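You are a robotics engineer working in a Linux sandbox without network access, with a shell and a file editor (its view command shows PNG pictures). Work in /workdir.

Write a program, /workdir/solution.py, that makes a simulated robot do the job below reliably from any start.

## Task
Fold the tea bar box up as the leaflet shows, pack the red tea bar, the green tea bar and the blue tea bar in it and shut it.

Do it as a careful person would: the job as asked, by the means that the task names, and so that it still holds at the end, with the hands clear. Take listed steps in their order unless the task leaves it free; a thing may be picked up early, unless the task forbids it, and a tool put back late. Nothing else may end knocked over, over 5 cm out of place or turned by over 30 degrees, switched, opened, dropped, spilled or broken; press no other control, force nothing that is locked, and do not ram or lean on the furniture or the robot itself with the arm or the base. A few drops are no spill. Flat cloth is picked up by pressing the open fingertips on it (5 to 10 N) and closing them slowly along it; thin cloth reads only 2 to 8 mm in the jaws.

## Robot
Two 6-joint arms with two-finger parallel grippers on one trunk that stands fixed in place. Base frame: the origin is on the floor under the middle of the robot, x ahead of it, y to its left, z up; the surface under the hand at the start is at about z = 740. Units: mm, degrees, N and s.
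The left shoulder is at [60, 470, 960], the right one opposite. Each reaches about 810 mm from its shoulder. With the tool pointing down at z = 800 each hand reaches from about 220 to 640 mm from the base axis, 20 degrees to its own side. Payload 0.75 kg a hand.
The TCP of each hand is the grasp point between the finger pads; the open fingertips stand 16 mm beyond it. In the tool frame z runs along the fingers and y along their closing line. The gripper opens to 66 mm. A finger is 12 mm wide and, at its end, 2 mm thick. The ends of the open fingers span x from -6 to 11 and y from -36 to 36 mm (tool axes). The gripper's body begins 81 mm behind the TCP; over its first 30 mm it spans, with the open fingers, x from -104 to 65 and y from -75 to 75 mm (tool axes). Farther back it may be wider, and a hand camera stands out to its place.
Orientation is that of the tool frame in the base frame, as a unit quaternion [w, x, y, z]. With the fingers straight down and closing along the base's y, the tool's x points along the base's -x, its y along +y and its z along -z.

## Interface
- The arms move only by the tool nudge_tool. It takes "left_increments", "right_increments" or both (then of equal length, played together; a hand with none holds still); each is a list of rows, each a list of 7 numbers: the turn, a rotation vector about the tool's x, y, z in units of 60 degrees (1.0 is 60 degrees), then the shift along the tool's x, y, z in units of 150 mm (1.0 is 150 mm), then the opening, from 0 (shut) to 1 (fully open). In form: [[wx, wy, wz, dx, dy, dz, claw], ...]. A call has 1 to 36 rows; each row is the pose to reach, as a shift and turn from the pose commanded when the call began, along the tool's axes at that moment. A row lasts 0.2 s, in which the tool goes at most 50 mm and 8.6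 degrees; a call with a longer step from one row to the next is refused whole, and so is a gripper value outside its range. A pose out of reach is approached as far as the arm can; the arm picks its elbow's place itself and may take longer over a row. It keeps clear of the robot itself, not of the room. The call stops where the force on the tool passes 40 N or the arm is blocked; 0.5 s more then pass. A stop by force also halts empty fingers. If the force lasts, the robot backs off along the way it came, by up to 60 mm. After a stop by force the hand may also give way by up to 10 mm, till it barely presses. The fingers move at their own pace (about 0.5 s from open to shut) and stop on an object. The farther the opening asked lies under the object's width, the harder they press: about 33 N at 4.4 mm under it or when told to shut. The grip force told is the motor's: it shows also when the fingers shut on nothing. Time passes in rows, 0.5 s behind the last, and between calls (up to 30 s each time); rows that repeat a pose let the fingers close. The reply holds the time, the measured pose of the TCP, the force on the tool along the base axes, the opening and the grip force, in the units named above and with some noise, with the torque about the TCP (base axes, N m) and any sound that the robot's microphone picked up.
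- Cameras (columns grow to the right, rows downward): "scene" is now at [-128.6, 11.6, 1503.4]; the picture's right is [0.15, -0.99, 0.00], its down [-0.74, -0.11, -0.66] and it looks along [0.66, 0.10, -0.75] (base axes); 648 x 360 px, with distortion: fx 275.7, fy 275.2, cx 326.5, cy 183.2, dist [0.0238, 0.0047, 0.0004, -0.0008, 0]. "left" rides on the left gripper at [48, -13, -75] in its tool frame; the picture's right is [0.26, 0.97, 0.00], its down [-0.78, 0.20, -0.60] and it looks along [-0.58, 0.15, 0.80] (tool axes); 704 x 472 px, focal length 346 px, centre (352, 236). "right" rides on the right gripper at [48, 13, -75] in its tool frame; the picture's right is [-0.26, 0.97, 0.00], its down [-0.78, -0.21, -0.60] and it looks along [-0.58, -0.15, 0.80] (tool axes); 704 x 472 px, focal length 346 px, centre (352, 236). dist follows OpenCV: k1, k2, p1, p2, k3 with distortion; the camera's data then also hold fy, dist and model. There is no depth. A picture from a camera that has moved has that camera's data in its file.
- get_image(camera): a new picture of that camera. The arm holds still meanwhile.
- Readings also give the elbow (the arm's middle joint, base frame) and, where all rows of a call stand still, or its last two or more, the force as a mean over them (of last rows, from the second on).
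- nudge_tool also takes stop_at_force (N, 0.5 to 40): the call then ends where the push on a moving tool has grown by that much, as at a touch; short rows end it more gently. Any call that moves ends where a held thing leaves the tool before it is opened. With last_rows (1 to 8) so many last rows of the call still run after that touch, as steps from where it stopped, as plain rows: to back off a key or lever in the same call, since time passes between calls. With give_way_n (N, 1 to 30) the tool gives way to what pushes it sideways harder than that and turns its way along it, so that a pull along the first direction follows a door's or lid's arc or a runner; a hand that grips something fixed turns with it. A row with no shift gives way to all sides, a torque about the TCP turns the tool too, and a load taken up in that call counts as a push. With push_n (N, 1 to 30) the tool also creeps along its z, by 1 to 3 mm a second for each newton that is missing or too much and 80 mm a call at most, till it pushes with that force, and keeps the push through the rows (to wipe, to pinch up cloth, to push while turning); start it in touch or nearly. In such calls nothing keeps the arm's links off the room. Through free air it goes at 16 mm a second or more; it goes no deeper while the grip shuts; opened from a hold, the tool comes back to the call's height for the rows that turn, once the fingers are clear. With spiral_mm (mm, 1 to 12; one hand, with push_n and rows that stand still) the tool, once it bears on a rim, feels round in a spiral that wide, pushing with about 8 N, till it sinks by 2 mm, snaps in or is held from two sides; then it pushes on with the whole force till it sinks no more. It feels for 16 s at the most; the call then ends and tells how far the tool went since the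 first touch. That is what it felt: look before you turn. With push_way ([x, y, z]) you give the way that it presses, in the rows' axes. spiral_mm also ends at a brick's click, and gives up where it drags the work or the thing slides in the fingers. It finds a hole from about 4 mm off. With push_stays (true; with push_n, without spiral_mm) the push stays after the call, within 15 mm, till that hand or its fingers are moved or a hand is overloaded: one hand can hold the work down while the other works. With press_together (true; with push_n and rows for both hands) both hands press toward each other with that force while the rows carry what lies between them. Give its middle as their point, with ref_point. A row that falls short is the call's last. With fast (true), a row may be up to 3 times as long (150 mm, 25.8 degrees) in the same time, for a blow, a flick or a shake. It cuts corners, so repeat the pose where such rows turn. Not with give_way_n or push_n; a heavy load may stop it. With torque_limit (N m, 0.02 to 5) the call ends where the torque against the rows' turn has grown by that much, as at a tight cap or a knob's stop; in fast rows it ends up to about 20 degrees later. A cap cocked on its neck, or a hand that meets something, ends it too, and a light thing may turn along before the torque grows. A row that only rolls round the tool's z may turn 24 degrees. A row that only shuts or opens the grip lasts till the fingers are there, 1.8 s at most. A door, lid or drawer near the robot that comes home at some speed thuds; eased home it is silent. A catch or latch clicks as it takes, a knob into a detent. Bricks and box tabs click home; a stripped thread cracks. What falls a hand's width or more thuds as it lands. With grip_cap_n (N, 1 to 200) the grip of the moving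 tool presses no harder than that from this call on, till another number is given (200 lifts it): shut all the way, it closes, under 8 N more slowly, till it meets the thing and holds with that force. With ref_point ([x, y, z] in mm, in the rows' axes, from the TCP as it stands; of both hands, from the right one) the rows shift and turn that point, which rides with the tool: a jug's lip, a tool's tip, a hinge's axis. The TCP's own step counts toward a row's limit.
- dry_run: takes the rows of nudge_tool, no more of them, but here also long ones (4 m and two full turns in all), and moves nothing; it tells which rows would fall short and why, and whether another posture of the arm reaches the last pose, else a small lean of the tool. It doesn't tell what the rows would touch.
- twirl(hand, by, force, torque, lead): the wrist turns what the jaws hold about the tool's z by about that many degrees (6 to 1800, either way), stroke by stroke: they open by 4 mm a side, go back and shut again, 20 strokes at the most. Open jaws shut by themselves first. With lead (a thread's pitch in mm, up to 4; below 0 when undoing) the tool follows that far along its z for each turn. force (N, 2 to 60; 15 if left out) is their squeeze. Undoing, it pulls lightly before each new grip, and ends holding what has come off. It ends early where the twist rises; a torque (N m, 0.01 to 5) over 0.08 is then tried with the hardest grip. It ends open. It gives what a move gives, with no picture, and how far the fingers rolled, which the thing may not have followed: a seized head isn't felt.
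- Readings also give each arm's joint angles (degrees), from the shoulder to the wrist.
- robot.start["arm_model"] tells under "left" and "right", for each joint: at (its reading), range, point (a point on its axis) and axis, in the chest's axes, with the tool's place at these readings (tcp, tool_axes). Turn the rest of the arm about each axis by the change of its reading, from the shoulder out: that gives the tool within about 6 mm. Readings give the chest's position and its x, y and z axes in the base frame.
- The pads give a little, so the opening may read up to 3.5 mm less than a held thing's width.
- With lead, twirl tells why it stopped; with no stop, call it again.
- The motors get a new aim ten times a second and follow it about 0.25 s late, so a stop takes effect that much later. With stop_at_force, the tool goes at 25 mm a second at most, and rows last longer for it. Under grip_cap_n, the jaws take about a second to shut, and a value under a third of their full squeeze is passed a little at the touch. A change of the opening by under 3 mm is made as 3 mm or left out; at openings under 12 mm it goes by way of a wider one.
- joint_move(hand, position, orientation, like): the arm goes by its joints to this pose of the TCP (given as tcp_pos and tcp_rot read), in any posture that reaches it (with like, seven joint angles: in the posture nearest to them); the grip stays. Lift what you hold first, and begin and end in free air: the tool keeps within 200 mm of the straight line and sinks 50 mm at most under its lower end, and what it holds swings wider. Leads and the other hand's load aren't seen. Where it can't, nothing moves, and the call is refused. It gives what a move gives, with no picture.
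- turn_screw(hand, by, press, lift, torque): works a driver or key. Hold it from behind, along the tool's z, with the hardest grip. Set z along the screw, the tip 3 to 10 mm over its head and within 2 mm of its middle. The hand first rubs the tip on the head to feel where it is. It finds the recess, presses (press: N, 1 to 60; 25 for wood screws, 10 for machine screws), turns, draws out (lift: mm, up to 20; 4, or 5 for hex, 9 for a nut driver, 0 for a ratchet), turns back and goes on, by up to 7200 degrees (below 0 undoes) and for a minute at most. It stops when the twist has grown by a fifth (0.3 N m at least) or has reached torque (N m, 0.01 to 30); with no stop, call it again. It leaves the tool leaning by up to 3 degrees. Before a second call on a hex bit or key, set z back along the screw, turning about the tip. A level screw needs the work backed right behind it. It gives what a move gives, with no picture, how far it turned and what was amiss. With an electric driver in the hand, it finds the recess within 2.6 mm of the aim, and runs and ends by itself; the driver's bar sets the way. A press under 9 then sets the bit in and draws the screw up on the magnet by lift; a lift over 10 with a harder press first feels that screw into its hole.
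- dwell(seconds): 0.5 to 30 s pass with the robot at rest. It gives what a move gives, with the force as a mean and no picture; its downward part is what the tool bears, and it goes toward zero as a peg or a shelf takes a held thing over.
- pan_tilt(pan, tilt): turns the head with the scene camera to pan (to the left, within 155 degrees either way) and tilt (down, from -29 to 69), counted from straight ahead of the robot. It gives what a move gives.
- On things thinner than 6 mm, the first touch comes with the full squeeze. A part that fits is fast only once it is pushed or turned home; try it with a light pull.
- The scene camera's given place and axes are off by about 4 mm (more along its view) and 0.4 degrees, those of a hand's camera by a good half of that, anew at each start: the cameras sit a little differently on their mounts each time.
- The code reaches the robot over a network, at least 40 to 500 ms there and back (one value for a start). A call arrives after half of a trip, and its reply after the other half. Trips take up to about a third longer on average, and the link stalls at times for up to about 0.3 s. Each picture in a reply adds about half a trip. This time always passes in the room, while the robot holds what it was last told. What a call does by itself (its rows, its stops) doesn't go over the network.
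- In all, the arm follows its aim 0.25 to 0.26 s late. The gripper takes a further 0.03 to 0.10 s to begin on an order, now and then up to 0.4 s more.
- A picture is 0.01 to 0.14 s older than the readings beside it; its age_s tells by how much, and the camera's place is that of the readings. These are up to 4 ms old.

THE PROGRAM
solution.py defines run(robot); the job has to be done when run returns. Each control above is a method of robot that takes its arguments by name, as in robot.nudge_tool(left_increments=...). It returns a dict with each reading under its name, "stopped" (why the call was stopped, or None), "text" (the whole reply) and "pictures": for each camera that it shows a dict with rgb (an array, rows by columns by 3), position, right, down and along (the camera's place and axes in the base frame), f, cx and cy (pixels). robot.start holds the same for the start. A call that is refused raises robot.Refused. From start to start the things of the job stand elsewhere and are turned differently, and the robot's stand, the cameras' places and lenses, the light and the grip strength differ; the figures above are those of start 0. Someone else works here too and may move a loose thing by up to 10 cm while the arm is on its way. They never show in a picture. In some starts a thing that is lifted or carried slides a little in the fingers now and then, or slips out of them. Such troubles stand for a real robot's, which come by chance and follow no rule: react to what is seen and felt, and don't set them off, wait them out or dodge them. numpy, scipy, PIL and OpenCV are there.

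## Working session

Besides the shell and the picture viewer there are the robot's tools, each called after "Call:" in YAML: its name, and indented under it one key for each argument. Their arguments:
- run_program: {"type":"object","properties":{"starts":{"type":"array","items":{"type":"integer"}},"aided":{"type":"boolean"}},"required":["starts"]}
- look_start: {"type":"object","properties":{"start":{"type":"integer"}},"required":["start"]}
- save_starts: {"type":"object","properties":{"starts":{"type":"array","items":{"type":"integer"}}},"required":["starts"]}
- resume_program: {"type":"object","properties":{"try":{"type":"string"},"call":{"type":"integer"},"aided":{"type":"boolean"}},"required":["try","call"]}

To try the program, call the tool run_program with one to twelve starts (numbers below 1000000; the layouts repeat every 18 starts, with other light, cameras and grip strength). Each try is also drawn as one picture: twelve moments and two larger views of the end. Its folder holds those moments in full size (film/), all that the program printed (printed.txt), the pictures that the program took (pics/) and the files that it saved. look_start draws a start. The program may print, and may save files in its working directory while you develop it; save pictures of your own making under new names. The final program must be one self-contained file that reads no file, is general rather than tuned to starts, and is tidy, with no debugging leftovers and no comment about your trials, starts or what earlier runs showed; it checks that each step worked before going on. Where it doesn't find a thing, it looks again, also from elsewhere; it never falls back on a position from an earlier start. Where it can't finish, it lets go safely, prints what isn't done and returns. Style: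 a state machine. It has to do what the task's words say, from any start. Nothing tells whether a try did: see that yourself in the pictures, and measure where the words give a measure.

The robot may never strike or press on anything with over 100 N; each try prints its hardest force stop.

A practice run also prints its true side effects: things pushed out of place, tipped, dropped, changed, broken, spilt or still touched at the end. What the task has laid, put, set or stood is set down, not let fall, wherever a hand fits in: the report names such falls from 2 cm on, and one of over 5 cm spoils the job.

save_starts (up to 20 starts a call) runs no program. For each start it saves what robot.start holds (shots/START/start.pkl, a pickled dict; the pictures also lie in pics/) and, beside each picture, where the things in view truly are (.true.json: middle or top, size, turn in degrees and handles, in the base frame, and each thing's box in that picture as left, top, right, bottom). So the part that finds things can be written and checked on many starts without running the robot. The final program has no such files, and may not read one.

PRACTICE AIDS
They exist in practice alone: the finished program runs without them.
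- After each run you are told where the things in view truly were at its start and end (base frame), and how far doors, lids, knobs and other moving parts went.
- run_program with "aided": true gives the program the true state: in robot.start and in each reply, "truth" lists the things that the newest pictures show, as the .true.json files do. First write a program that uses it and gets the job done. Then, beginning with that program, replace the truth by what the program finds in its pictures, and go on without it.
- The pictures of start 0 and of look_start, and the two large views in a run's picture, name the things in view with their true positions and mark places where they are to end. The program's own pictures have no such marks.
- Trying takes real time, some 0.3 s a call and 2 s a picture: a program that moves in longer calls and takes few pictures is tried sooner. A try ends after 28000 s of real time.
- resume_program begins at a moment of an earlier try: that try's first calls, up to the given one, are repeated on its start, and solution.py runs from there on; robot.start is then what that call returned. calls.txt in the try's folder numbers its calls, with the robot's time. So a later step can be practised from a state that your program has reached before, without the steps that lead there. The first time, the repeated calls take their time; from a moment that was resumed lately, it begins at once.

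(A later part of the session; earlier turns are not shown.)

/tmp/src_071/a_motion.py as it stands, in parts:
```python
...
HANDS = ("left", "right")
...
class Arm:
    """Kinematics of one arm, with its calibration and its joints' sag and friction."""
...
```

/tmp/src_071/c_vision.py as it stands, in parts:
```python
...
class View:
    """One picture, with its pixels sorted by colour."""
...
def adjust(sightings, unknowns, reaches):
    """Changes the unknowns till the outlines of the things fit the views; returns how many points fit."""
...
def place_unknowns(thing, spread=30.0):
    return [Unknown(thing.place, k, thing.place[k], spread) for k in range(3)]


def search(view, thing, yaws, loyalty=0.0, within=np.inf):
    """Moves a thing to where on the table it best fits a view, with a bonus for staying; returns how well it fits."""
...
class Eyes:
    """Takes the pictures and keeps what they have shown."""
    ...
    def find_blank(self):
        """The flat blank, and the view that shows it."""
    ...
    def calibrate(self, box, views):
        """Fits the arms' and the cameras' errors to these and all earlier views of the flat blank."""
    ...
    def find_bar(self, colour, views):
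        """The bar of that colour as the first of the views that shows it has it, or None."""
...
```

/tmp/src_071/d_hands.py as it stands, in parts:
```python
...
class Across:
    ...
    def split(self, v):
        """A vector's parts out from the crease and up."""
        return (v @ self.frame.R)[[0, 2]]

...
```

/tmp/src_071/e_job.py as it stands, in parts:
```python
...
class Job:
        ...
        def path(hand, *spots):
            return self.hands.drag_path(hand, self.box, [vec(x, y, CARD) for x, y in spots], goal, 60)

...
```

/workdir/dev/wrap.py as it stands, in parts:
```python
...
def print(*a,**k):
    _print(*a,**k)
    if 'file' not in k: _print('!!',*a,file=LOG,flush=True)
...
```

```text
truly, parts that move: tea bar box front wall turns from 90 (shut) to 0 (open) degrees: -0 at the start, -0.1 to 92.6 on the way, 89.4 at the end; tea bar box wall top turns from 90 (shut) to 0 (open) degrees: -0 at the start, -0.1 to 97.3 on the way, 81.2 at the end; tea bar box right side turns from 90 (shut) to 0 (open) degrees: 0 at the start, 0 to 158.1 on the way, 89.9 at the end; tea bar box inner wall turns from 90 (shut) to 0 (open) degrees: 0 at the start, -0.6 to 108.8 on the way, 97.8 at the end; tea bar box right front ear turns from 90 (shut) to 0 (open) degrees: -0 at the start, -33.8 to 151.9 on the way, 89.6 at the end; tea bar box back wall turns from 90 (shut) to 0 (open) degrees: -0 at the start, -0.1 to 90.7 on the way, 87.4 at the end; tea bar box left front ear turns from 90 (shut) to 0 (open) degrees: -0 at the start, -74.9 to 153.4 on the way, 89.6 at the end; tea bar box right back ear turns from 90 (shut) to 0 (open) degrees: 0 at the start, -66.1 to 169.6 on the way, 89.7 at the end
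front_wall: stopped in row 5 (right hand): the force on the tool passed its limit at 43 N (the readings are from after the stop); the commanded pose is now the measured one
The box is folded, packed and shut.

start 230: the program ran to its end; ended at 749 s after 416 calls; force stops 0; side effects: none; picture: runs/071_start230/film.png
truly, at the start (base frame, mm): tea bar box middle [354.0, 104.0, 741.0], turned 27.0 degrees; tea bar middle [329.0, -138.0, 749.0], turned 1.0 degrees; tea bar box inside top [353.0, 106.0, 743.0], turned 27.0 degrees; tea bar middle [535.0, -184.0, 749.0], turned 46.0 degrees; tea bar middle [506.0, -79.0, 749.0], turned 65.0 degrees; tea bar box left side middle [256.0, 55.0, 741.0], turned to 0.0 degrees (shut 90.0, open 0.0); tea bar box left back ear middle [214.0, 139.0, 741.0], turned to 0.0 degrees (shut 90.0, open 0.0); tea bar box back wall middle [311.0, 189.0, 741.0], turned to -0.0 degrees (shut 90.0, open 0.0); tea bar box left front ear middle [300.0, -31.0, 741.0], turned to -0.0 degrees (shut 90.0, open 0.0); tea bar box front wall middle [396.0, 20.0, 741.0], turned to -0.0 degrees (shut 90.0, open 0.0); tea bar box wall top middle [408.0, -3.0, 741.0], turned to -0.0 degrees (shut 90.0, open 0.0); tea bar box inner wall middle [419.0, -26.0, 741.0], turned to 0.0 degrees (shut 90.0, open 0.0); tea bar box lid middle [271.0, 268.0, 741.0], turned to -0.0 degrees (shut 90.0, open 0.0); tea bar box right side middle [451.0, 154.0, 741.0], turned to 0.0 degrees (shut 90.0, open 0.0); tea bar box right back ear middle [409.0, 237.0, 741.0], turned to 0.0 degrees (shut 90.0, open 0.0); tea bar box right front ear middle [495.0, 67.0, 741.0], turned to -0.0 degrees (shut 90.0, open 0.0)
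truly, at the end (base frame, mm): tea bar box middle [401.0, -51.0, 741.0], turned 1.0 degrees; tea bar box wall top middle [402.0, -119.0, 787.0], turned to 82.8 degrees (shut 90.0, open 0.0); tea bar box front wall middle [402.0, -123.0, 764.0], turned to 89.4 degrees (shut 90.0, open 0.0); tea bar box inner wall middle [402.0, -116.0, 765.0], turned to 96.2 degrees (shut 90.0, open 0.0); tea bar box lid flap middle [402.0, -111.0, 765.0], turned to 85.6 degrees (shut 90.0, open 0.0); tea bar box lid middle [401.0, -44.0, 785.0], turned to 94.0 degrees (shut 90.0, open 0.0); tea bar box left side middle [316.0, -52.0, 764.0], turned to 91.7 degrees (shut 90.0, open 0.0); tea bar box back wall middle [401.0, 22.0, 764.0], turned to 87.3 degrees (shut 90.0, open 0.0); tea bar box right side middle [488.0, -50.0, 764.0], turned to 90.5 degrees (shut 90.0, open 0.0); tea bar box right lid wing middle [484.0, -45.0, 768.0], turned to 88.2 degrees (shut 90.0, open 0.0); tea bar box right back ear middle [462.0, 18.0, 764.0], turned to 89.4 degrees (shut 90.0, open 0.0); leaflet middle [738.0, 231.0, 873.0], turned -81.0 degrees; seconds bin middle [780.0, -210.0, 770.0], turned -93.0 degrees
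truly, parts that move: tea bar box left side turns from 90 (shut) to 0 (open) degrees: 0 at the start, 0 to 159.7 on the way, 91.7 at the end; tea bar box left back ear turns from 90 (shut) to 0 (open) degrees: 0 at the start, -72.9 to 172 on the way, 88.5 at the end; tea bar box back wall turns from 90 (shut) to 0 (open) degrees: -0 at the start, -0.1 to 90.7 on the way, 87.3 at the end; tea bar box left front ear turns from 90 (shut) to 0 (open) degrees: -0 at the start, -73 to 153.9 on the way, 89.6 at the end; tea bar box front wall turns from 90 (shut) to 0 (open) degrees: -0 at the start, -0.1 to 92.6 on the way, 89.4 at the end; tea bar box wall top turns from 90 (shut) to 0 (open) degrees: -0 at the start, -0.1 to 98.6 on the way, 82.8 at the end; tea bar box inner wall turns from 90 (shut) to 0 (open) degrees: 0 at the start, 0 to 109.4 on the way, 96.2 at the end; tea bar box lid turns from 90 (shut) to 0 (open) degrees: -0 at the start, -1.6 to 95.5 on the way, 94 at the end
The blue bar has slipped out of the jaws.
shut: the lid has not stayed shut
The box is folded, packed and shut.

start 231: the program ran to its end; ended at 922 s after 462 calls; force stops 0; side effects: none; picture: runs/071_start231/film.png
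truly, at the start (base frame, mm): tea bar box middle [292.0, 172.0, 741.0], turned 2.0 degrees; tea bar middle [337.0, -61.0, 749.0], turned 142.0 degrees; tea bar box inside top [292.0, 174.0, 743.0], turned 2.0 degrees; tea bar middle [454.0, -193.0, 749.0], turned 106.0 degrees; tea bar middle [504.0, -83.0, 749.0], turned 124.0 degrees; tea bar box right side middle [401.0, 176.0, 741.0], turned to 0.0 degrees (shut 90.0, open 0.0); tea bar box right back ear middle [398.0, 270.0, 741.0], turned to 0.0 degrees (shut 90.0, open 0.0); tea bar box back wall middle [289.0, 266.0, 741.0], turned to -0.0 degrees (shut 90.0, open 0.0); tea bar box right front ear middle [405.0, 79.0, 741.0], turned to -0.0 degrees (shut 90.0, open 0.0); tea bar box front wall middle [295.0, 78.0, 741.0], turned to -0.0 degrees (shut 90.0, open 0.0); tea bar box right lid wing middle [384.0, 362.0, 741.0], turned to 0.0 degrees (shut 90.0, open 0.0); tea bar box wall top middle [296.0, 52.0, 741.0], turned to -0.0 degrees (shut 90.0, open 0.0); tea bar box lid middle [285.0, 355.0, 741.0], turned to -0.0 degrees (shut 90.0, open 0.0); tea bar box inner wall middle [297.0, 27.0, 741.0], turned to 0.0 degrees (shut 90.0, open 0.0); tea bar box lid flap middle [282.0, 440.0, 741.0], turned to 0.0 degrees (shut 90.0, open 0.0); leaflet middle [727.0, 208.0, 873.0], turned -86.0 degrees
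truly, at the end (base frame, mm): tea bar box middle [404.0, -50.0, 741.0], turned 1.0 degrees; tea bar box wall top middle [405.0, -118.0, 787.0], turned to 81.9 degrees (shut 90.0, open 0.0); tea bar box inner wall middle [405.0, -114.0, 765.0], turned to 97.1 degrees (shut 90.0, open 0.0); tea bar box lid flap middle [405.0, -110.0, 762.0], turned to 84.1 degrees (shut 90.0, open 0.0); tea bar box back wall middle [402.0, 23.0, 764.0], turned to 87.4 degrees (shut 90.0, open 0.0); tea bar box lid middle [404.0, -43.0, 783.0], turned to 95.5 degrees (shut 90.0, open 0.0); tea bar box right back ear middle [463.0, 20.0, 763.0], turned to 89.4 degrees (shut 90.0, open 0.0); tea bar box left side middle [318.0, -52.0, 764.0], turned to 91.7 degrees (shut 90.0, open 0.0); tea bar box right side middle [490.0, -48.0, 764.0], turned to 91.1 degrees (shut 90.0, open 0.0); tea bar box right lid wing middle [486.0, -43.0, 766.0], turned to 88.3 degrees (shut 90.0, open 0.0); leaflet middle [727.0, 208.0, 873.0], turned -86.0 degrees; seconds bin middle [780.0, -210.0, 770.0], turned -93.0 degrees
truly, parts that move: tea bar box right side turns from 90 (shut) to 0 (open) degrees: 0 at the start, 0 to 160 on the way, 91.1 at the end; tea bar box right back ear turns from 90 (shut) to 0 (open) degrees: 0 at the start, -75.2 to 172 on the way, 89.4 at the end; tea bar box back wall turns from 90 (shut) to 0 (open) degrees: -0 at the start, -0.1 to 90.7 on the way, 87.4 at the end; tea bar box right front ear turns from 90 (shut) to 0 (open) degrees: -0 at the start, -36.7 to 153.3 on the way, 89.6 at the end; tea bar box front wall turns from 90 (shut) to 0 (open) degrees: -0 at the start, -0.1 to 91.5 on the way, 89.4 at the end; tea bar box right lid wing turns from 90 (shut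) to 0 (open) degrees: 0 at the start, 0 to 172 on the way, 88.3 at the end; tea bar box wall top turns from 90 (shut) to 0 (open) degrees: -0 at the start, -0.2 to 98.6 on the way, 81.9 at the end; tea bar box lid turns from 90 (shut) to 0 (open) degrees: -0 at the start, -0.1 to 95.5 on the way, 95.5 at the end
front_wall: the front wall has slipped off the finger
front_wall: the front wall has slipped off the finger
shut: the lid has not stayed shut
The box is folded, packed and shut.

start 233: the program ran to its end; ended at 841 s after 492 calls; force stops 2, the hardest at 46 N; side effects: none; picture: runs/071_start233/film.png
truly, at the start (base frame, mm): tea bar box middle [327.0, 184.0, 741.0], turned 22.0 degrees; tea bar middle [378.0, -71.0, 749.0], turned 102.0 degrees; tea bar box inside top [326.0, 185.0, 743.0], turned 22.0 degrees; tea bar middle [474.0, -131.0, 749.0], turned 55.0 degrees; tea bar middle [587.0, -91.0, 749.0], turned -147.0 degrees; tea bar box right side middle [428.0, 225.0, 741.0], turned to 0.0 degrees (shut 90.0, open 0.0); tea bar box back wall middle [292.0, 271.0, 741.0], turned to -0.0 degrees (shut 90.0, open 0.0); tea bar box right back ear middle [393.0, 311.0, 741.0], turned to 0.0 degrees (shut 90.0, open 0.0); tea bar box front wall middle [362.0, 96.0, 741.0], turned to -0.0 degrees (shut 90.0, open 0.0); tea bar box right front ear middle [464.0, 135.0, 741.0], turned to -0.0 degrees (shut 90.0, open 0.0); tea bar box wall top middle [371.0, 72.0, 741.0], turned to -0.0 degrees (shut 90.0, open 0.0); tea bar box left side middle [225.0, 143.0, 741.0], turned to 0.0 degrees (shut 90.0, open 0.0); tea bar box inner wall middle [381.0, 49.0, 741.0], turned to -0.0 degrees (shut 90.0, open 0.0); tea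 bar box lid middle [258.0, 354.0, 741.0], turned to -0.0 degrees (shut 90.0, open 0.0); tea bar box right lid wing middle [349.0, 393.0, 741.0], turned to 0.0 degrees (shut 90.0, open 0.0); tea bar box left front ear middle [262.0, 54.0, 741.0], turned to -0.0 degrees (shut 90.0, open 0.0)
truly, at the end (base frame, mm): tea bar box middle [390.0, -61.0, 741.0], turned 2.0 degrees; tea bar box wall top middle [392.0, -130.0, 787.0], turned to 82.1 degrees (shut 90.0, open 0.0); tea bar box front wall middle [393.0, -133.0, 764.0], turned to 89.5 degrees (shut 90.0, open 0.0); tea bar box inner wall middle [392.0, -126.0, 765.0], turned to 98.4 degrees (shut 90.0, open 0.0); tea bar box lid flap middle [392.0, -122.0, 763.0], turned to 83.1 degrees (shut 90.0, open 0.0); tea bar box back wall middle [387.0, 11.0, 764.0], turned to 87.4 degrees (shut 90.0, open 0.0); tea bar box lid middle [390.0, -54.0, 784.0], turned to 94.9 degrees (shut 90.0, open 0.0); tea bar box right back ear middle [448.0, 9.0, 764.0], turned to 90.1 degrees (shut 90.0, open 0.0); tea bar box left side middle [303.0, -65.0, 764.0], turned to 89.5 degrees (shut 90.0, open 0.0); tea bar box right side middle [476.0, -58.0, 764.0], turned to 90.1 degrees (shut 90.0, open 0.0); tea bar box right lid wing middle [472.0, -53.0, 767.0], turned to 88.3 degrees (shut 90.0, open 0.0); leaflet middle [700.0, 237.0, 873.0], turned -101.0 degrees
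truly, parts that move: tea bar box right side turns from 90 (shut) to 0 (open) degrees: 0 at the start, 0 to 159.9 on the way, 90.1 at the end; tea bar box back wall turns from 90 (shut) to 0 (open) degrees: -0 at the start, -0.1 to 90.7 on the way, 87.4 at the end; tea bar box right back ear turns from 90 (shut) to 0 (open) degrees: 0 at the start, -74.2 to 172 on the way, 90.1 at the end; tea bar box front wall turns from 90 (shut) to 0 (open) degrees: -0 at the start, -0.1 to 93.2 on the way, 89.5 at the end; tea bar box right front ear turns from 90 (shut) to 0 (open) degrees: -0 at the start, -35.4 to 152.3 on the way, 89.6 at the end; tea bar box wall top turns from 90 (shut) to 0 (open) degrees: -0 at the start, -0.2 to 98.2 on the way, 82.1 at the end; tea bar box left side turns from 90 (shut) to 0 (open) degrees: 0 at the start, 0 to 159.8 on the way, 89.5 at the end; tea bar box inner wall turns from 90 (shut) to 0 (open) degrees: -0 at the start, -0 to 108.9 on the way, 98.4 at the end
front_wall: stopped in row 5 (right hand): the force on the tool passed its limit at 46 N (the readings are from after the stop); the commanded pose is now the measured one
front_wall: stopped in row 4 (right hand): the force on the tool passed its limit at 46 N (the readings are from after the stop); the commanded pose is now the measured one
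shut: the lid has not stayed shut
The box is folded, packed and shut.
```

```bash
cd /workdir; grep -h "^STOP=" runs/067_start29/solution.py; ls runs/071_start218 runs/071_start218/film; ls runs/071_start218/pics | grep png | tail -22 | tr '\n' ' '; tail -5 runs/071_start218/calls.txt; diff <(cat /tmp/src_067/*.py) <(cat src/*.py) | grep -c '^[<>]'
```

```text
STOP=''; MAXFAIL=9; HELP=0
runs/071_start218:
calls.txt
film
film.png
pics
printed.txt
solution.py

runs/071_start218/film:
00_0s.png
01_77s.png
02_134s.png
03_244s.png
04_327s.png
05_398s.png
06_496s.png
07_547s.png
08_632s.png
09_711s.png
10_761s.png
11_812s.png
323_scene.png 329_scene.png 333_scene.png 334_left.png 338_scene.png 339_scene.png 347_scene.png 357_scene.png 361_scene.png 363_right.png 376_scene.png 387_scene.png 389_right.png 407_scene.png 409_right.png 426_scene.png 427_scene.png 453_scene.png 458_scene.png 480_scene.png 485_scene.png 508_scene.png 467 801.4 s nudge_tool
468 803.5 s nudge_tool
469 806.9 s nudge_tool
470 811.5 s dwell
471 811.7 s get_image
81
```

```bash
cd /workdir; cat > dev/crop.py <<'E'
import sys,glob
from PIL import Image,ImageDraw
out=[]
for a in sys.argv[1:]:
    run,sel=a.split(':'); fs=sorted(glob.glob(f'runs/{run}/pics/*_scene.png'))
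    if sel.startswith('-'): fs=fs[int(sel):]
    else: fs=[f for n in sel.split(',') for f in glob.glob(f'runs/{run}/pics/{int(n):03d}_*.png')]
    for f in fs:
        im=Image.open(f).convert('RGB')
        im=im.crop((265,145,405,250)).resize((400,300),Image.LANCZOS) if 'scene' in f else im.resize((400,268))
        ImageDraw.Draw(im).text((3,3),run[-3:]+' '+f.split('/')[-1],fill=(255,255,0)); out.append(im)
m=Image.new('RGB',(1600,300*((len(out)+3)//4)))
for k,i in enumerate(out): m.paste(i,(k%4*400,k//4*300))
m.save('/tmp/m.png')
E
python3 dev/crop.py 071_start218:-6 071_start230:-4 071_start231:-4 071_start233:-4 071_start224:-2
```

```text
(no output)
```

View /tmp/m.png

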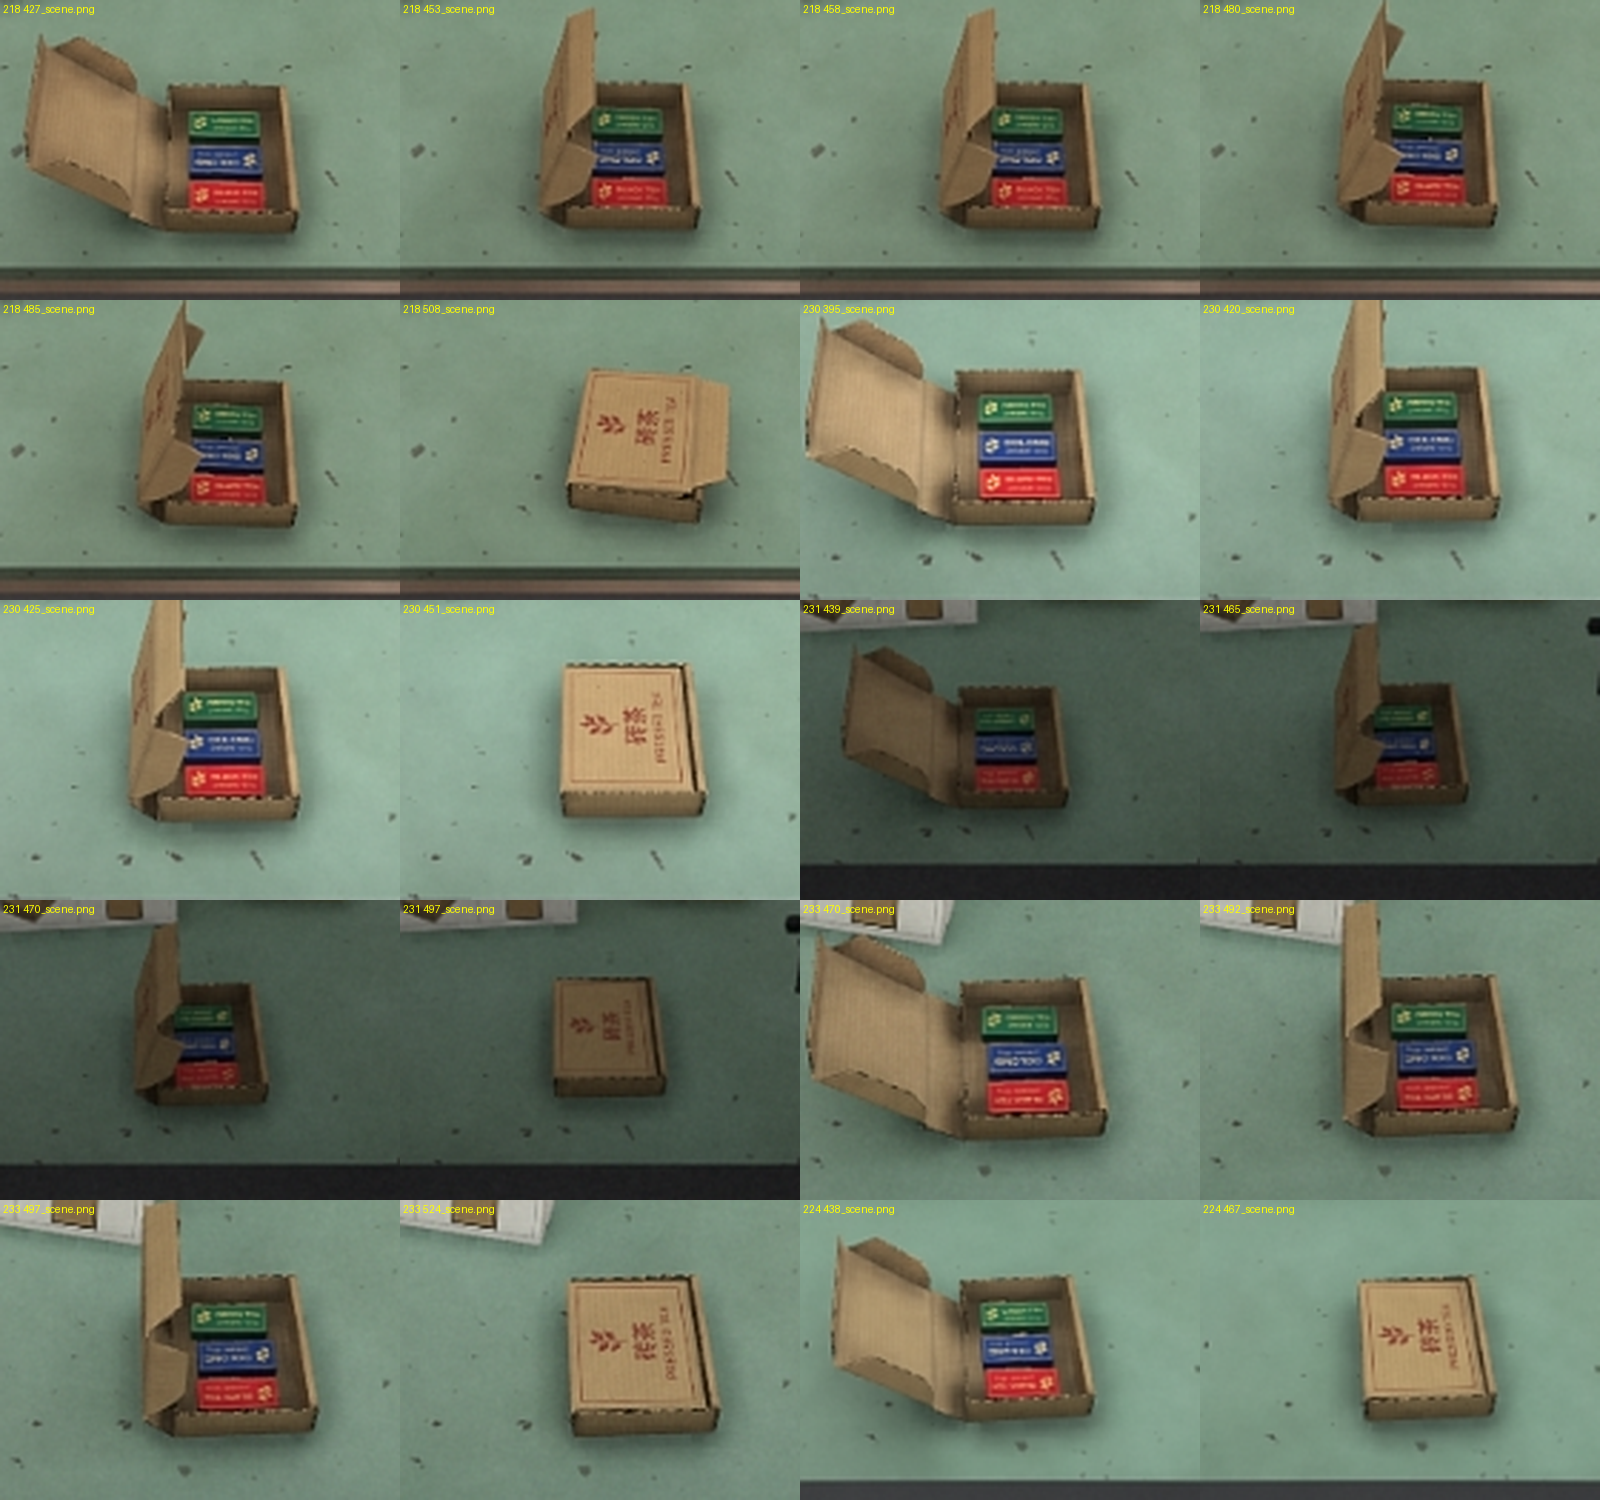

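```bash
cd /workdir; python3 - <<'E'
import glob,numpy as np
for d in sorted(glob.glob('runs/067_start*')+glob.glob('runs/071_start*')):
    L=[l.split() for l in open(d+'/calls.txt') if l[0].isdigit()]
    t=np.array([float(l[1]) for l in L]); k=[l[3] for l in L]; dt=np.diff(t,prepend=0)
    gi=[x for x,n in zip(dt,k) if n=='get_image']
    i=[j for j,n in enumerate(k) if n=='dwell']
    j=next((j for j in i if j>300),None)
    s=''
    if j:
        a=max(m for m in range(j) if k[m]=='get_image'); s=' '.join(f'{x:.1f}' for x in dt[a+1:j])
    print(d[5:],f'img {np.median(gi):.2f}',s)
E
python3 dev/crop.py 071_start227:-14 071_start216:-2
```

```text
067_start19 img 0.40 4.9 1.1 1.0 3.9 1.7 5.4 1.3 1.3 1.3 2.1 1.2 2.9 1.2 1.3 1.3 1.9 1.9 1.9 1.3 1.5 1.2 2.5 1.7 2.3 3.2
067_start20 img 0.40 4.8 1.1 1.0 3.9 1.7 5.3 1.3 1.4 1.2 2.3 1.0 3.0 1.8 1.9 1.9 1.2 1.4 1.3 2.5 1.6 2.3 3.4
067_start22 img 0.10 4.4 0.9 3.7 1.4 5.2 1.0 1.0 1.0 1.8 0.8 2.6 1.6 1.6 1.4 1.1 1.3 1.5 2.2 1.4 2.0 3.0
067_start24 img 0.20 4.5 3.7 1.5 5.4 1.1 1.1 1.2 1.9 0.9 2.8 1.1 1.9 1.7 1.5 1.2 1.1 1.1 2.3 1.5 2.2 3.1
067_start28 img 0.20 
067_start29 img 0.50 
067_start30 img 0.20 4.5 3.7 1.5 5.2 1.1 1.9 1.1 1.0 0.8 2.7 1.1 1.3 1.1 1.8 1.7 1.8 1.1 1.1 1.1 2.3 1.5 2.1 3.1
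067_start31 img 0.40 
067_start32 img 0.10 4.3 0.8 0.8 3.6 1.5 5.2 1.0 1.0 0.9 1.8 0.8 0.8 2.6 1.0 0.9 1.6 1.6 1.6 1.0 1.2 1.5 2.1 1.4 2.0 3.0
067_start33 img 0.20 4.4 0.9 3.7 1.5 5.1 1.1 1.1 1.1 1.9 0.9 0.9 0.8 0.9 2.7 1.1 1.1 1.7 1.7 1.7 1.1 1.1 1.1 2.2 1.5 2.1 3.1
067_start34 img 0.30 4.8 1.0 3.8 1.6 5.2 1.2 1.2 2.0 1.0 1.0 2.9 1.2 1.2 1.8 1.9 1.6 1.2 1.2 1.2 2.4 1.6 2.2 3.5
067_start35 img 0.10 4.5 0.9 0.8 3.7 1.5 5.0 1.0 1.1 1.0 1.8 1.1 2.7 1.1 1.8 1.7 1.4 1.1 1.5 1.0 2.2 1.7 2.0 3.4
071_start216 img 0.20 
071_start218 img 0.20 4.6 0.9 0.9 1.0 0.9 3.6 1.5 5.3 1.1 1.9 0.8 2.7 1.1 1.8 1.8 1.7 1.1 1.1 1.0 2.3 1.5 2.1 3.3
071_start219 img 0.20 4.5 1.0 0.8 3.8 1.4 5.2 1.0 1.1 1.1 1.9 1.0 2.7 1.1 1.2 1.1 1.1 1.8 1.9 1.8 1.1 1.1 1.1 2.3 1.6 2.1 3.0
071_start221 img 0.20 4.4 0.9 3.7 1.5 5.3 1.1 1.0 1.1 1.9 0.8 0.9 0.9 2.6 1.1 1.1 1.7 1.7 1.7 1.0 1.6 1.1 2.2 1.5 2.1 3.3
071_start223 img 0.20 4.4 3.7 1.5 5.2 1.1 1.1 1.0 2.1 0.8 0.9 2.7 1.0 1.1 1.7 1.6 1.5 1.0 1.1 1.3 2.2 1.5 2.0 3.4
071_start224 img 0.10 4.3 0.8 0.7 3.6 1.3 5.0 1.0 1.0 0.9 1.8 0.7 2.6 1.0 1.0 0.9 1.0 1.9 1.7 1.5 1.0 1.1 0.9 2.2 1.4 1.9 3.0
071_start225 img 0.10 
071_start227 img 0.40 4.9 3.9 1.7 5.2 1.3 1.3 2.1 1.1 2.9 1.3 1.9 1.9 1.6 1.3 1.3 2.4 1.9 2.3 3.4
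071_start229 img 0.10 4.5 0.8 0.8 3.6 1.5 5.3 1.0 1.0 1.0 1.8 0.8 2.6 1.6 1.6 1.4 1.0 1.6 1.0 2.2 1.5 2.1 3.2
071_start230 img 0.20 4.5 0.9 3.7 1.7 5.1 1.1 1.1 1.9 0.9 0.9 2.7 1.1 1.8 1.7 1.5 1.1 1.1 1.1 2.3 1.5 2.1 3.3
071_start231 img 0.40 4.9 1.1 4.0 1.7 5.4 2.2 1.1 1.1 2.9 1.3 1.3 1.3 1.3 1.9 1.9 1.9 1.3 1.3 1.3 2.5 1.7 2.4 3.5
071_start233 img 0.10 4.4 3.6 1.5 5.2 1.0 1.6 1.0 1.8 0.9 2.7 1.8 1.7 1.4 1.0 1.0 2.3 1.4 2.0 3.1
```

View /tmp/m.png

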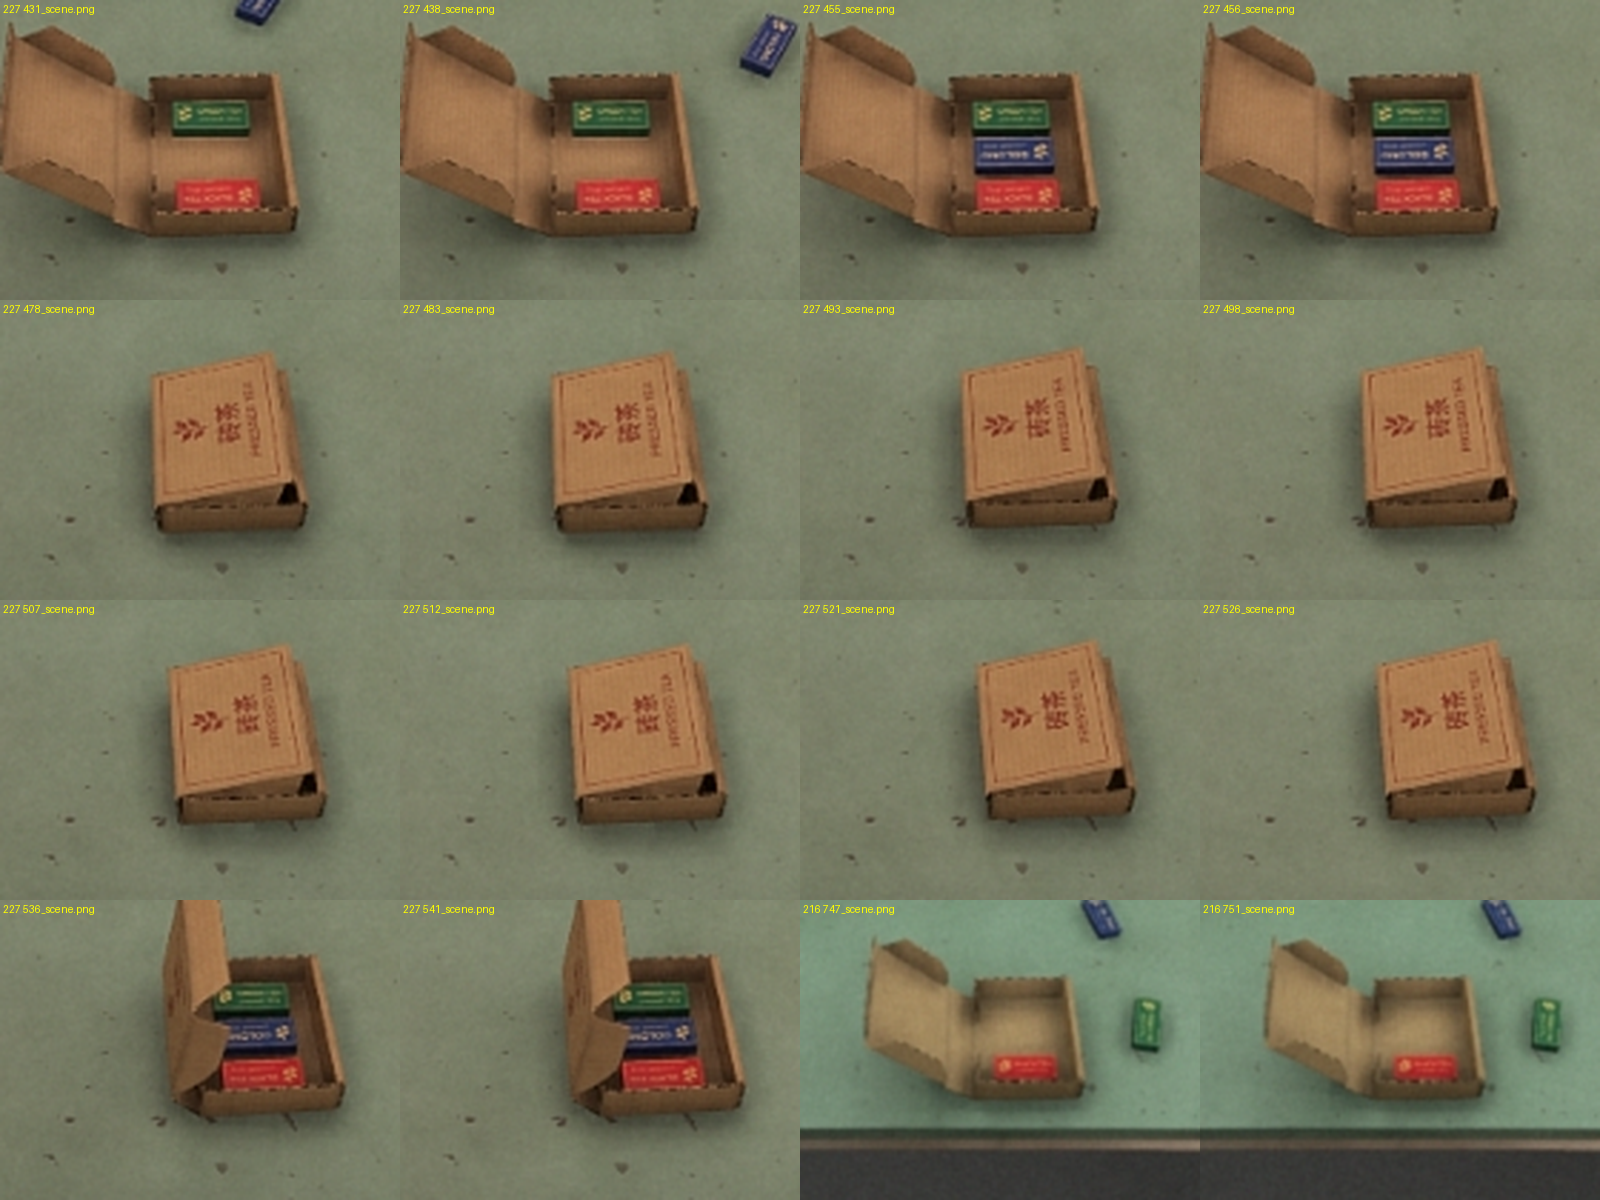

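```bash
cd /workdir; ls runs/071_start216/pics | grep png | tail -8 | tr '\n' ' '; for s in 225 231 233 229 227; do echo; echo $s; ls runs/071_start$s/pics | grep png | awk -F_ '$1>170 && $1<330' | sed 's/.png//;s/_scene/s/;s/_right/R/;s/_left/L/' | tr '\n' ' '; done; cat dev/takes.py; f=$(ls runs/071_start216/pics/*right.png | tail -1); cp $f /tmp/r.png
```

```text
739_scene.png 741_right.png 743_scene.png 745_right.png 747_scene.png 749_right.png 751_scene.png 753_right.png 
225
171s 172R 179s 186s 187L 195s 196L 204s 213s 229s 230R 245s 246R 268s 279s 283s 303s 304R 314s 315R 321s 
231
176s 184s 185R 192s 193R 201s 206s 207L 213s 214L 220s 231s 241s 242R 247s 251s 259s 260R 265s 269s 283s 284R 301s 312s 318s 324s 
233
178s 179R 189s 190R 198s 205s 206L 217s 221s 227s 228L 235s 243s 259s 260R 266s 270s 286s 287R 294s 299s 311s 312R 325s 
229
179s 185s 192s 193R 205s 210s 216s 217R 223s 230s 231L 244s 247s 252s 253L 260s 268s 284s 285R 291s 295s 313s 314R 327s 
227
171s 172R 182s 187s 188L 196s 197L 203s 213s 240s 241R 246s 250s 266s 267R 281s 290s 294s 301s 302L 309s 317s 318L 324s 325L """offline: refit the bars in the hand pictures of a run"""
import sys,glob,pickle,json,re,os
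exec(''.join(open(f'/workdir/src/{f}.py').read() for f in('a_motion','b_things','c_vision','d_hands','e_job')))
from PIL import Image
np.set_printoptions(precision=1,suppress=True)
S=pickle.load(open('/workdir/shots/0/start.pkl','rb')); out=[]
for run in sys.argv[1:]:
    d=[pickle.load(open(f,'rb')) for f in glob.glob(f'/workdir/runs/{run}/state*.pkl')]; d=[x for x in d if x['state']=='pack']
    if not d: continue
    d=min(d,key=lambda x:x['n']); arm=Arm(S,'right'); arm.offset=d['arms']['right'][0]['offset']
    calls=[l.split() for l in open(f'/workdir/runs/{run}/calls.txt')]; gi=[int(c[0]) for c in calls if c[-1]=='get_image']
    pics=sorted([f for f in glob.glob(f'/workdir/runs/{run}/pics/*.png') if '/000_' not in f],key=lambda f:int(os.path.basename(f).split('_')[0]))
    log=open(f'/workdir/runs/{run}/log.txt').read()
    for n in map(int,re.findall(r'#(\d+) pack/take/travel',log)):
        f=pics[gi.index(n+1)] if len(pics)==len(gi) else None
        if not f or 'right' not in f: print('?',run,n,len(pics),len(gi)); continue
        pic=json.load(open(f[:-3]+'json')); pic['rgb']=np.array(Image.open(f).convert('RGB'))
        cam=Camera(pic); cam.arm=arm; cam.mount,cam.tint,e=d['cams']['right']; cam.seat=Pose(*e); arm.q=Arm.EASY
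        v=View(cam,pic); head=log[:log.index(f'#{n} pack/take/travel')]; head=head[head.rindex('SEE'):]
        c,pl=re.search(r'BAR (\w+) \(([^)]*)\)',head).groups(); bar=Bar(c,eval(pl)); old=bar.place.copy()
        E=Eyes.__new__(Eyes); E.look=lambda h:v; sc=E.confirm(bar,'right'); k=0
        print(run,n,c,round(sc,2),k,bar.place-old)
        im=np.ascontiguousarray(pic['rgb'][...,::-1]); cv2.polylines(im,[v.pixels(bar.corners+18*Z).round().astype(np.int32)],True,(255,255,255),2); out.append(cv2.resize(im[:260,180:520],None,fx=.5,fy=.5,interpolation=cv2.INTER_AREA))
while len(out)%8: out.append(0*out[0])
cv2.imwrite('/tmp/m.png',np.vstack([np.hstack(out[i:i+8]) for i in range(0,len(out),8)]))
```

View /tmp/r.png

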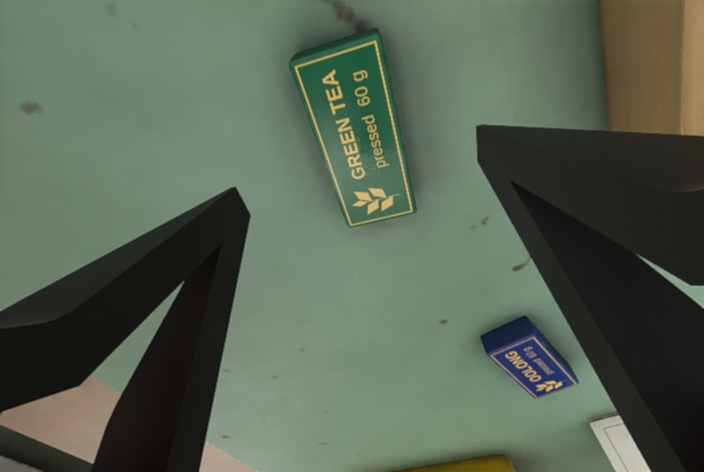

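Call:
save_starts:
  starts: [216,218,225,227,229,230,231,233]

```text
shots/216: start.pkl, pics/000_scene.true.json, pics/000_right.true.json, pics/000_left.true.json
shots/218: start.pkl, pics/000_scene.true.json, pics/000_right.true.json, pics/000_left.true.json
shots/225: start.pkl, pics/000_scene.true.json, pics/000_right.true.json, pics/000_left.true.json
shots/227: start.pkl, pics/000_scene.true.json, pics/000_right.true.json, pics/000_left.true.json
shots/229: start.pkl, pics/000_scene.true.json, pics/000_right.true.json, pics/000_left.true.json
shots/230: start.pkl, pics/000_scene.true.json, pics/000_right.true.json, pics/000_left.true.json
shots/231: start.pkl, pics/000_scene.true.json, pics/000_right.true.json, pics/000_left.true.json
shots/233: start.pkl, pics/000_scene.true.json, pics/000_right.true.json, pics/000_left.true.json
```

```bash
cd /workdir; cat > dev/recal.py <<'E'
"""offline: rebuild the calibration of an unaided run from its pictures"""
import sys,glob,pickle,json,re,os
exec(''.join(open(f'/workdir/src/{f}.py').read() for f in('a_motion','b_things','c_vision','d_hands','e_job')))
from PIL import Image
np.set_printoptions(precision=1,suppress=True)
def load(f):
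    p=json.load(open(f[:-3]+'json')); p['rgb']=np.array(Image.open(f).convert('RGB')); return p
def rebuild(run):
    n=int(run.split('start')[1]); S=pickle.load(open(f'/workdir/shots/{n}/start.pkl','rb'))
    class R: start=S
    arms={h:Arm(S,h) for h in HANDS}; E=Eyes(R,arms)
    for a in arms.values(): a.q=Arm.EASY
    pics=sorted([f for f in glob.glob(f'/workdir/runs/{run}/pics/*.png') if '/000_' not in f],key=lambda f:int(os.path.basename(f).split('_')[0]))
    name=lambda f:f[:-4].split('_')[-1]
    view=lambda f:View(E.cameras[name(f)],load(f))
    E.look=lambda c:view(pics[0]); box,sc=E.find_blank()
    E.calibrate(box,[sc]+[view(f) for f in pics[1:7]])
    k=next(i for i in range(8,len(pics)) if name(pics[i])=='left'); E.look=lambda c:view(pics[k-1]); box,_=E.find_blank()
    E.calibrate(box,[view(f) for f in pics[k:k+9]])
    return E,arms,box,pics,view
E
cat > /tmp/t.py <<'E'
exec(open('/workdir/dev/recal.py').read())
E,arms,box,pics,view=rebuild('071_start216')
print({h:a.offset for h,a in arms.items()},[c.tint for c in E.cameras.values()])
s,v=view(pics[-2]),view(pics[-1]); bar=E.find_bar('green',[s]); print(bar.place); old=bar.place.copy()
print(search(v,bar,old[2]+np.arange(-20,21,5),within=30),bar.place, adjust([(v,bar)],place_unknowns(bar,10),(6,4,3)),bar.place)
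rgb=cv2.GaussianBlur(load(pics[-1])['rgb'].astype('f4'),(0,0),.9)+4; t=np.log(rgb[...,:2]/rgb[...,1:])-v.camera.tint
for p in((60,320),(100,365),(150,335),(200,400),(40,340),(300,300),(100,200),(100,450)): print(p,rgb[p],np.round(t[p],2).tolist())
im=load(pics[-1])['rgb'][...,::-1].copy(); m=im//3; m[v.masks['table']]=(90,90,90); m[v.masks['green']]=(0,255,0); m[v.masks['card']]=(0,120,200); cv2.imwrite('/tmp/m.png',m)
E
python3 /tmp/t.py
```

```text
{'left': array([ 0.7,  0. ,  0.1, -2.5,  0.3,  0.5]), 'right': array([ 1.6,  0.7, -0.6, -2.9, -1. , -1.2])} [array([-0.2,  0.2], dtype=float32), array([-0.2,  0.1], dtype=float32), array([-0.2,  0.2], dtype=float32)]
[ 414.8 -240.1  168.6]
0.09251609444618225 [ 415.9 -238.2  169.3] 26 [ 415.9 -238.2  169.3]
(60, 320) [122.9 135.2  88.5] [0.07000000029802322, 0.27000001072883606]
(100, 365) [78.3 92.3 49.9] [0.0, 0.46000000834465027]
(150, 335) [ 96.2 125.8 106.3] [-0.10000000149011612, 0.009999999776482582]
(200, 400) [ 76.5 112.7  91.5] [-0.2199999988079071, 0.05000000074505806]
(40, 340) [37.7 59.8 46.8] [-0.28999999165534973, 0.09000000357627869]
(300, 300) [125.5 146.  125.8] [0.019999999552965164, -0.009999999776482582]
(100, 200) [118.3 141.5 121.6] [-0.009999999776482582, -0.0]
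(100, 450) [113.2 133.  114. ] [0.009999999776482582, -0.0]
```

View /tmp/m.png

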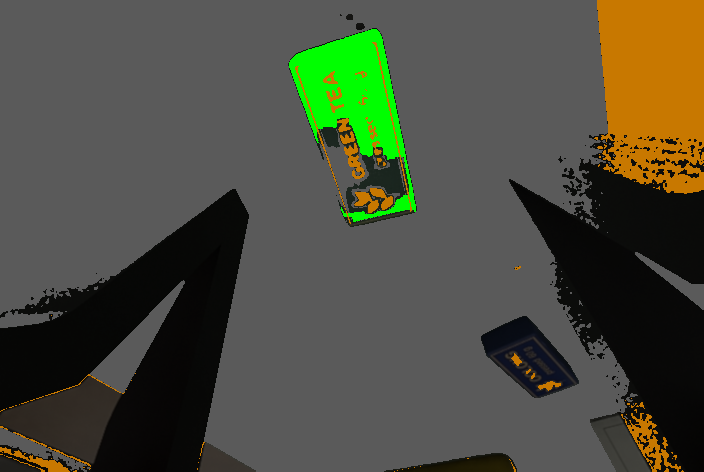

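```bash
cd /workdir; sed -i 's/im.crop((265,145,405,250))/im.crop(eval(__import__("os").environ.get("C","265,145,405,250")))/' dev/crop.py; C=250,140,410,260 python3 dev/crop.py 071_start225:204,213,229,230,245,246,268,279,283,303,304,314 071_start231:231,241,251,269 071_start233:243,259,270,299; for s in 225 233 229 227; do echo $s; awk '$1>180 && $1<275{printf "%s:%s%s ", $1,$2,($4=="get_image"?"*":($4=="nudge_tool"?"":"j"))}' runs/071_start$s/calls.txt; echo; done | cut -c1-1100
```

```text
225
181:293.3 182:294.9 183:296.8 184:300.4 185:300.5* 186:302.7 187:304.3 188:307.2 189:309.4 190:310.7 191:312.0 192:313.6 193:314.8 194:316.5 195:317.3j 196:319.7 197:320.5j 198:323.3 199:326.1 200:326.2* 201:326.3* 202:328.7 203:330.3 204:332.9 205:334.7 206:335.6 207:339.0 208:340.2 209:341.9 210:343.1 211:344.9 212:346.8 213:349.6 214:352.4 215:352.4* 216:352.5* 217:355.2 218:357.1 219:359.6 220:361.4 221:362.4 222:365.5 223:366.3 224:367.1 225:367.8 226:368.6 227:370.4 228:371.3 229:372.3 230:373.9 231:374.9 232:375.9 233:377.4 234:379.1 235:380.7 236:383.1 237:383.1* 238:386.8 239:387.6 240:388.4 241:390.1 242:391.5 243:392.4 244:393.4 245:394.4 246:395.9 247:398.1 248:398.2* 249:401.6 250:403.4 251:404.3 252:404.4* 253:408.4 254:409.2 255:411.4 256:412.5 257:414.9 258:417.1 259:420.0 260:421.0 261:422.1 262:423.1 263:424.1 264:425.0 265:426.2 266:427.1 267:428.7 268:429.7 269:432.4 270:434.7 271:434.8* 272:434.9* 273:436.5 274:437.6 
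233
181:299.5 182:301.1 183:304.4 184:306.2 185:307.4 186:308.4 187:310.1 188:312.3 189:312.4* 190:315.3 191:317.1 192:318.1 193:318.3* 194:321.4 195:322.2 196:326.4 197:331.6 198:334.2 199:334.3* 200:334.5* 201:336.7 202:338.3 203:340.8 204:341.6 205:343.4 206:344.4 207:344.5* 208:348.3 209:350.1 210:352.1 211:354.8 212:356.4 213:358.4 214:362.0 215:362.1* 216:364.5 217:366.1 218:368.9 219:371.1 220:372.6 221:373.8 222:375.4 223:376.6 224:378.5 225:379.3j 226:381.7 227:382.6j 228:385.4 229:388.2 230:388.3* 231:388.5* 232:391.0 233:394.5 234:395.3 235:397.1 236:398.1 237:398.2* 238:402.4 239:403.8 240:406.2 241:406.3* 242:408.6 243:410.3 244:413.1 245:415.3 246:416.7 247:417.9 248:419.5 249:420.8 250:422.6 251:423.4j 252:425.9 253:426.7j 254:429.5 255:432.4 256:432.5* 257:432.6* 258:435.3 259:438.7 260:440.6 261:441.6 262:442.6 263:443.6 264:443.7* 265:447.8 266:448.6 267:450.1 268:452.7 269:452.8* 270:455.1 271:456.8 272:459.6 273:462.4 274:465.1 
229
181:297.6 182:297.7* 183:300.6 184:301.4 185:305.2 186:309.6 187:312.2 188:312.3* 189:312.5* 190:314.4 191:316.2 192:318.6 193:320.4 194:321.4 195:321.5* 196:324.6 197:325.4 198:326.2 199:330.4 200:335.6 201:338.3 202:338.4* 203:338.6* 204:340.8 205:342.9 206:344.4 207:347.6 208:348.5 209:350.3 210:351.7 211:352.7 212:353.7 213:355.3 214:357.5 215:357.6* 216:360.4 217:362.2 218:362.3* 219:365.4 220:369.4 221:373.8 222:376.4 223:376.5* 224:376.7* 225:378.9 226:380.5 227:382.9 228:383.7 229:385.5 230:386.5 231:386.6* 232:390.1 233:391.9 234:393.9 235:396.5 236:398.1 237:400.1 238:403.7 239:403.8* 240:406.1 241:407.7 242:410.7 243:413.4 244:414.9 245:416.3 246:417.9 247:419.3 248:421.1 249:421.9j 250:424.3 251:425.1j 252:427.7 253:430.5 254:430.6* 255:430.8* 256:433.3 257:436.7 258:437.5 259:439.3 260:440.4 261:440.5* 262:444.6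 263:446.0 264:448.4 265:448.5* 266:450.8 267:452.4 268:455.4 269:458.2 270:461.4 271:463.2 272:464.2 273:465.2 274:466.2 
227
181:353.7 182:357.6 183:358.0* 184:360.7 185:362.8 186:366.0 187:368.5 188:371.4 189:372.9 190:374.4 191:375.6 192:377.0 193:378.3 194:381.4 195:383.9 196:385.9 197:387.4 198:390.1 199:391.9 200:394.0 201:395.5 202:397.6 203:398.7j 204:401.5 205:402.6j 206:405.5 207:408.6 208:408.9* 209:409.5* 210:412.4 211:416.1 212:418.1 213:419.4 214:419.8* 215:424.3 216:426.0 217:427.9 218:428.2* 219:430.9 220:432.9 221:436.0 222:438.5 223:441.5 224:443.1 225:444.3 226:445.6 227:447.1 228:448.4 229:449.6 230:450.9 231:454.0 232:456.6 233:456.9* 234:457.5* 235:460.0 236:462.6 237:464.9 238:468.3 239:469.4 240:471.5 241:474.2 242:475.5 243:476.8 244:478.1 245:480.1 246:482.6 247:483.0* 248:487.0 249:489.1 250:490.6 251:491.9 252:493.1 253:494.4 254:496.3 255:498.8 256:499.1* 257:503.0 258:505.1 259:506.4 260:506.8* 261:510.1 262:511.2 263:513.3 264:515.6 265:518.0 266:519.7 267:520.1* 268:520.7* 269:523.4 270:525.5 271:526.8 272:529.1 273:531.6 274:533.5 
```

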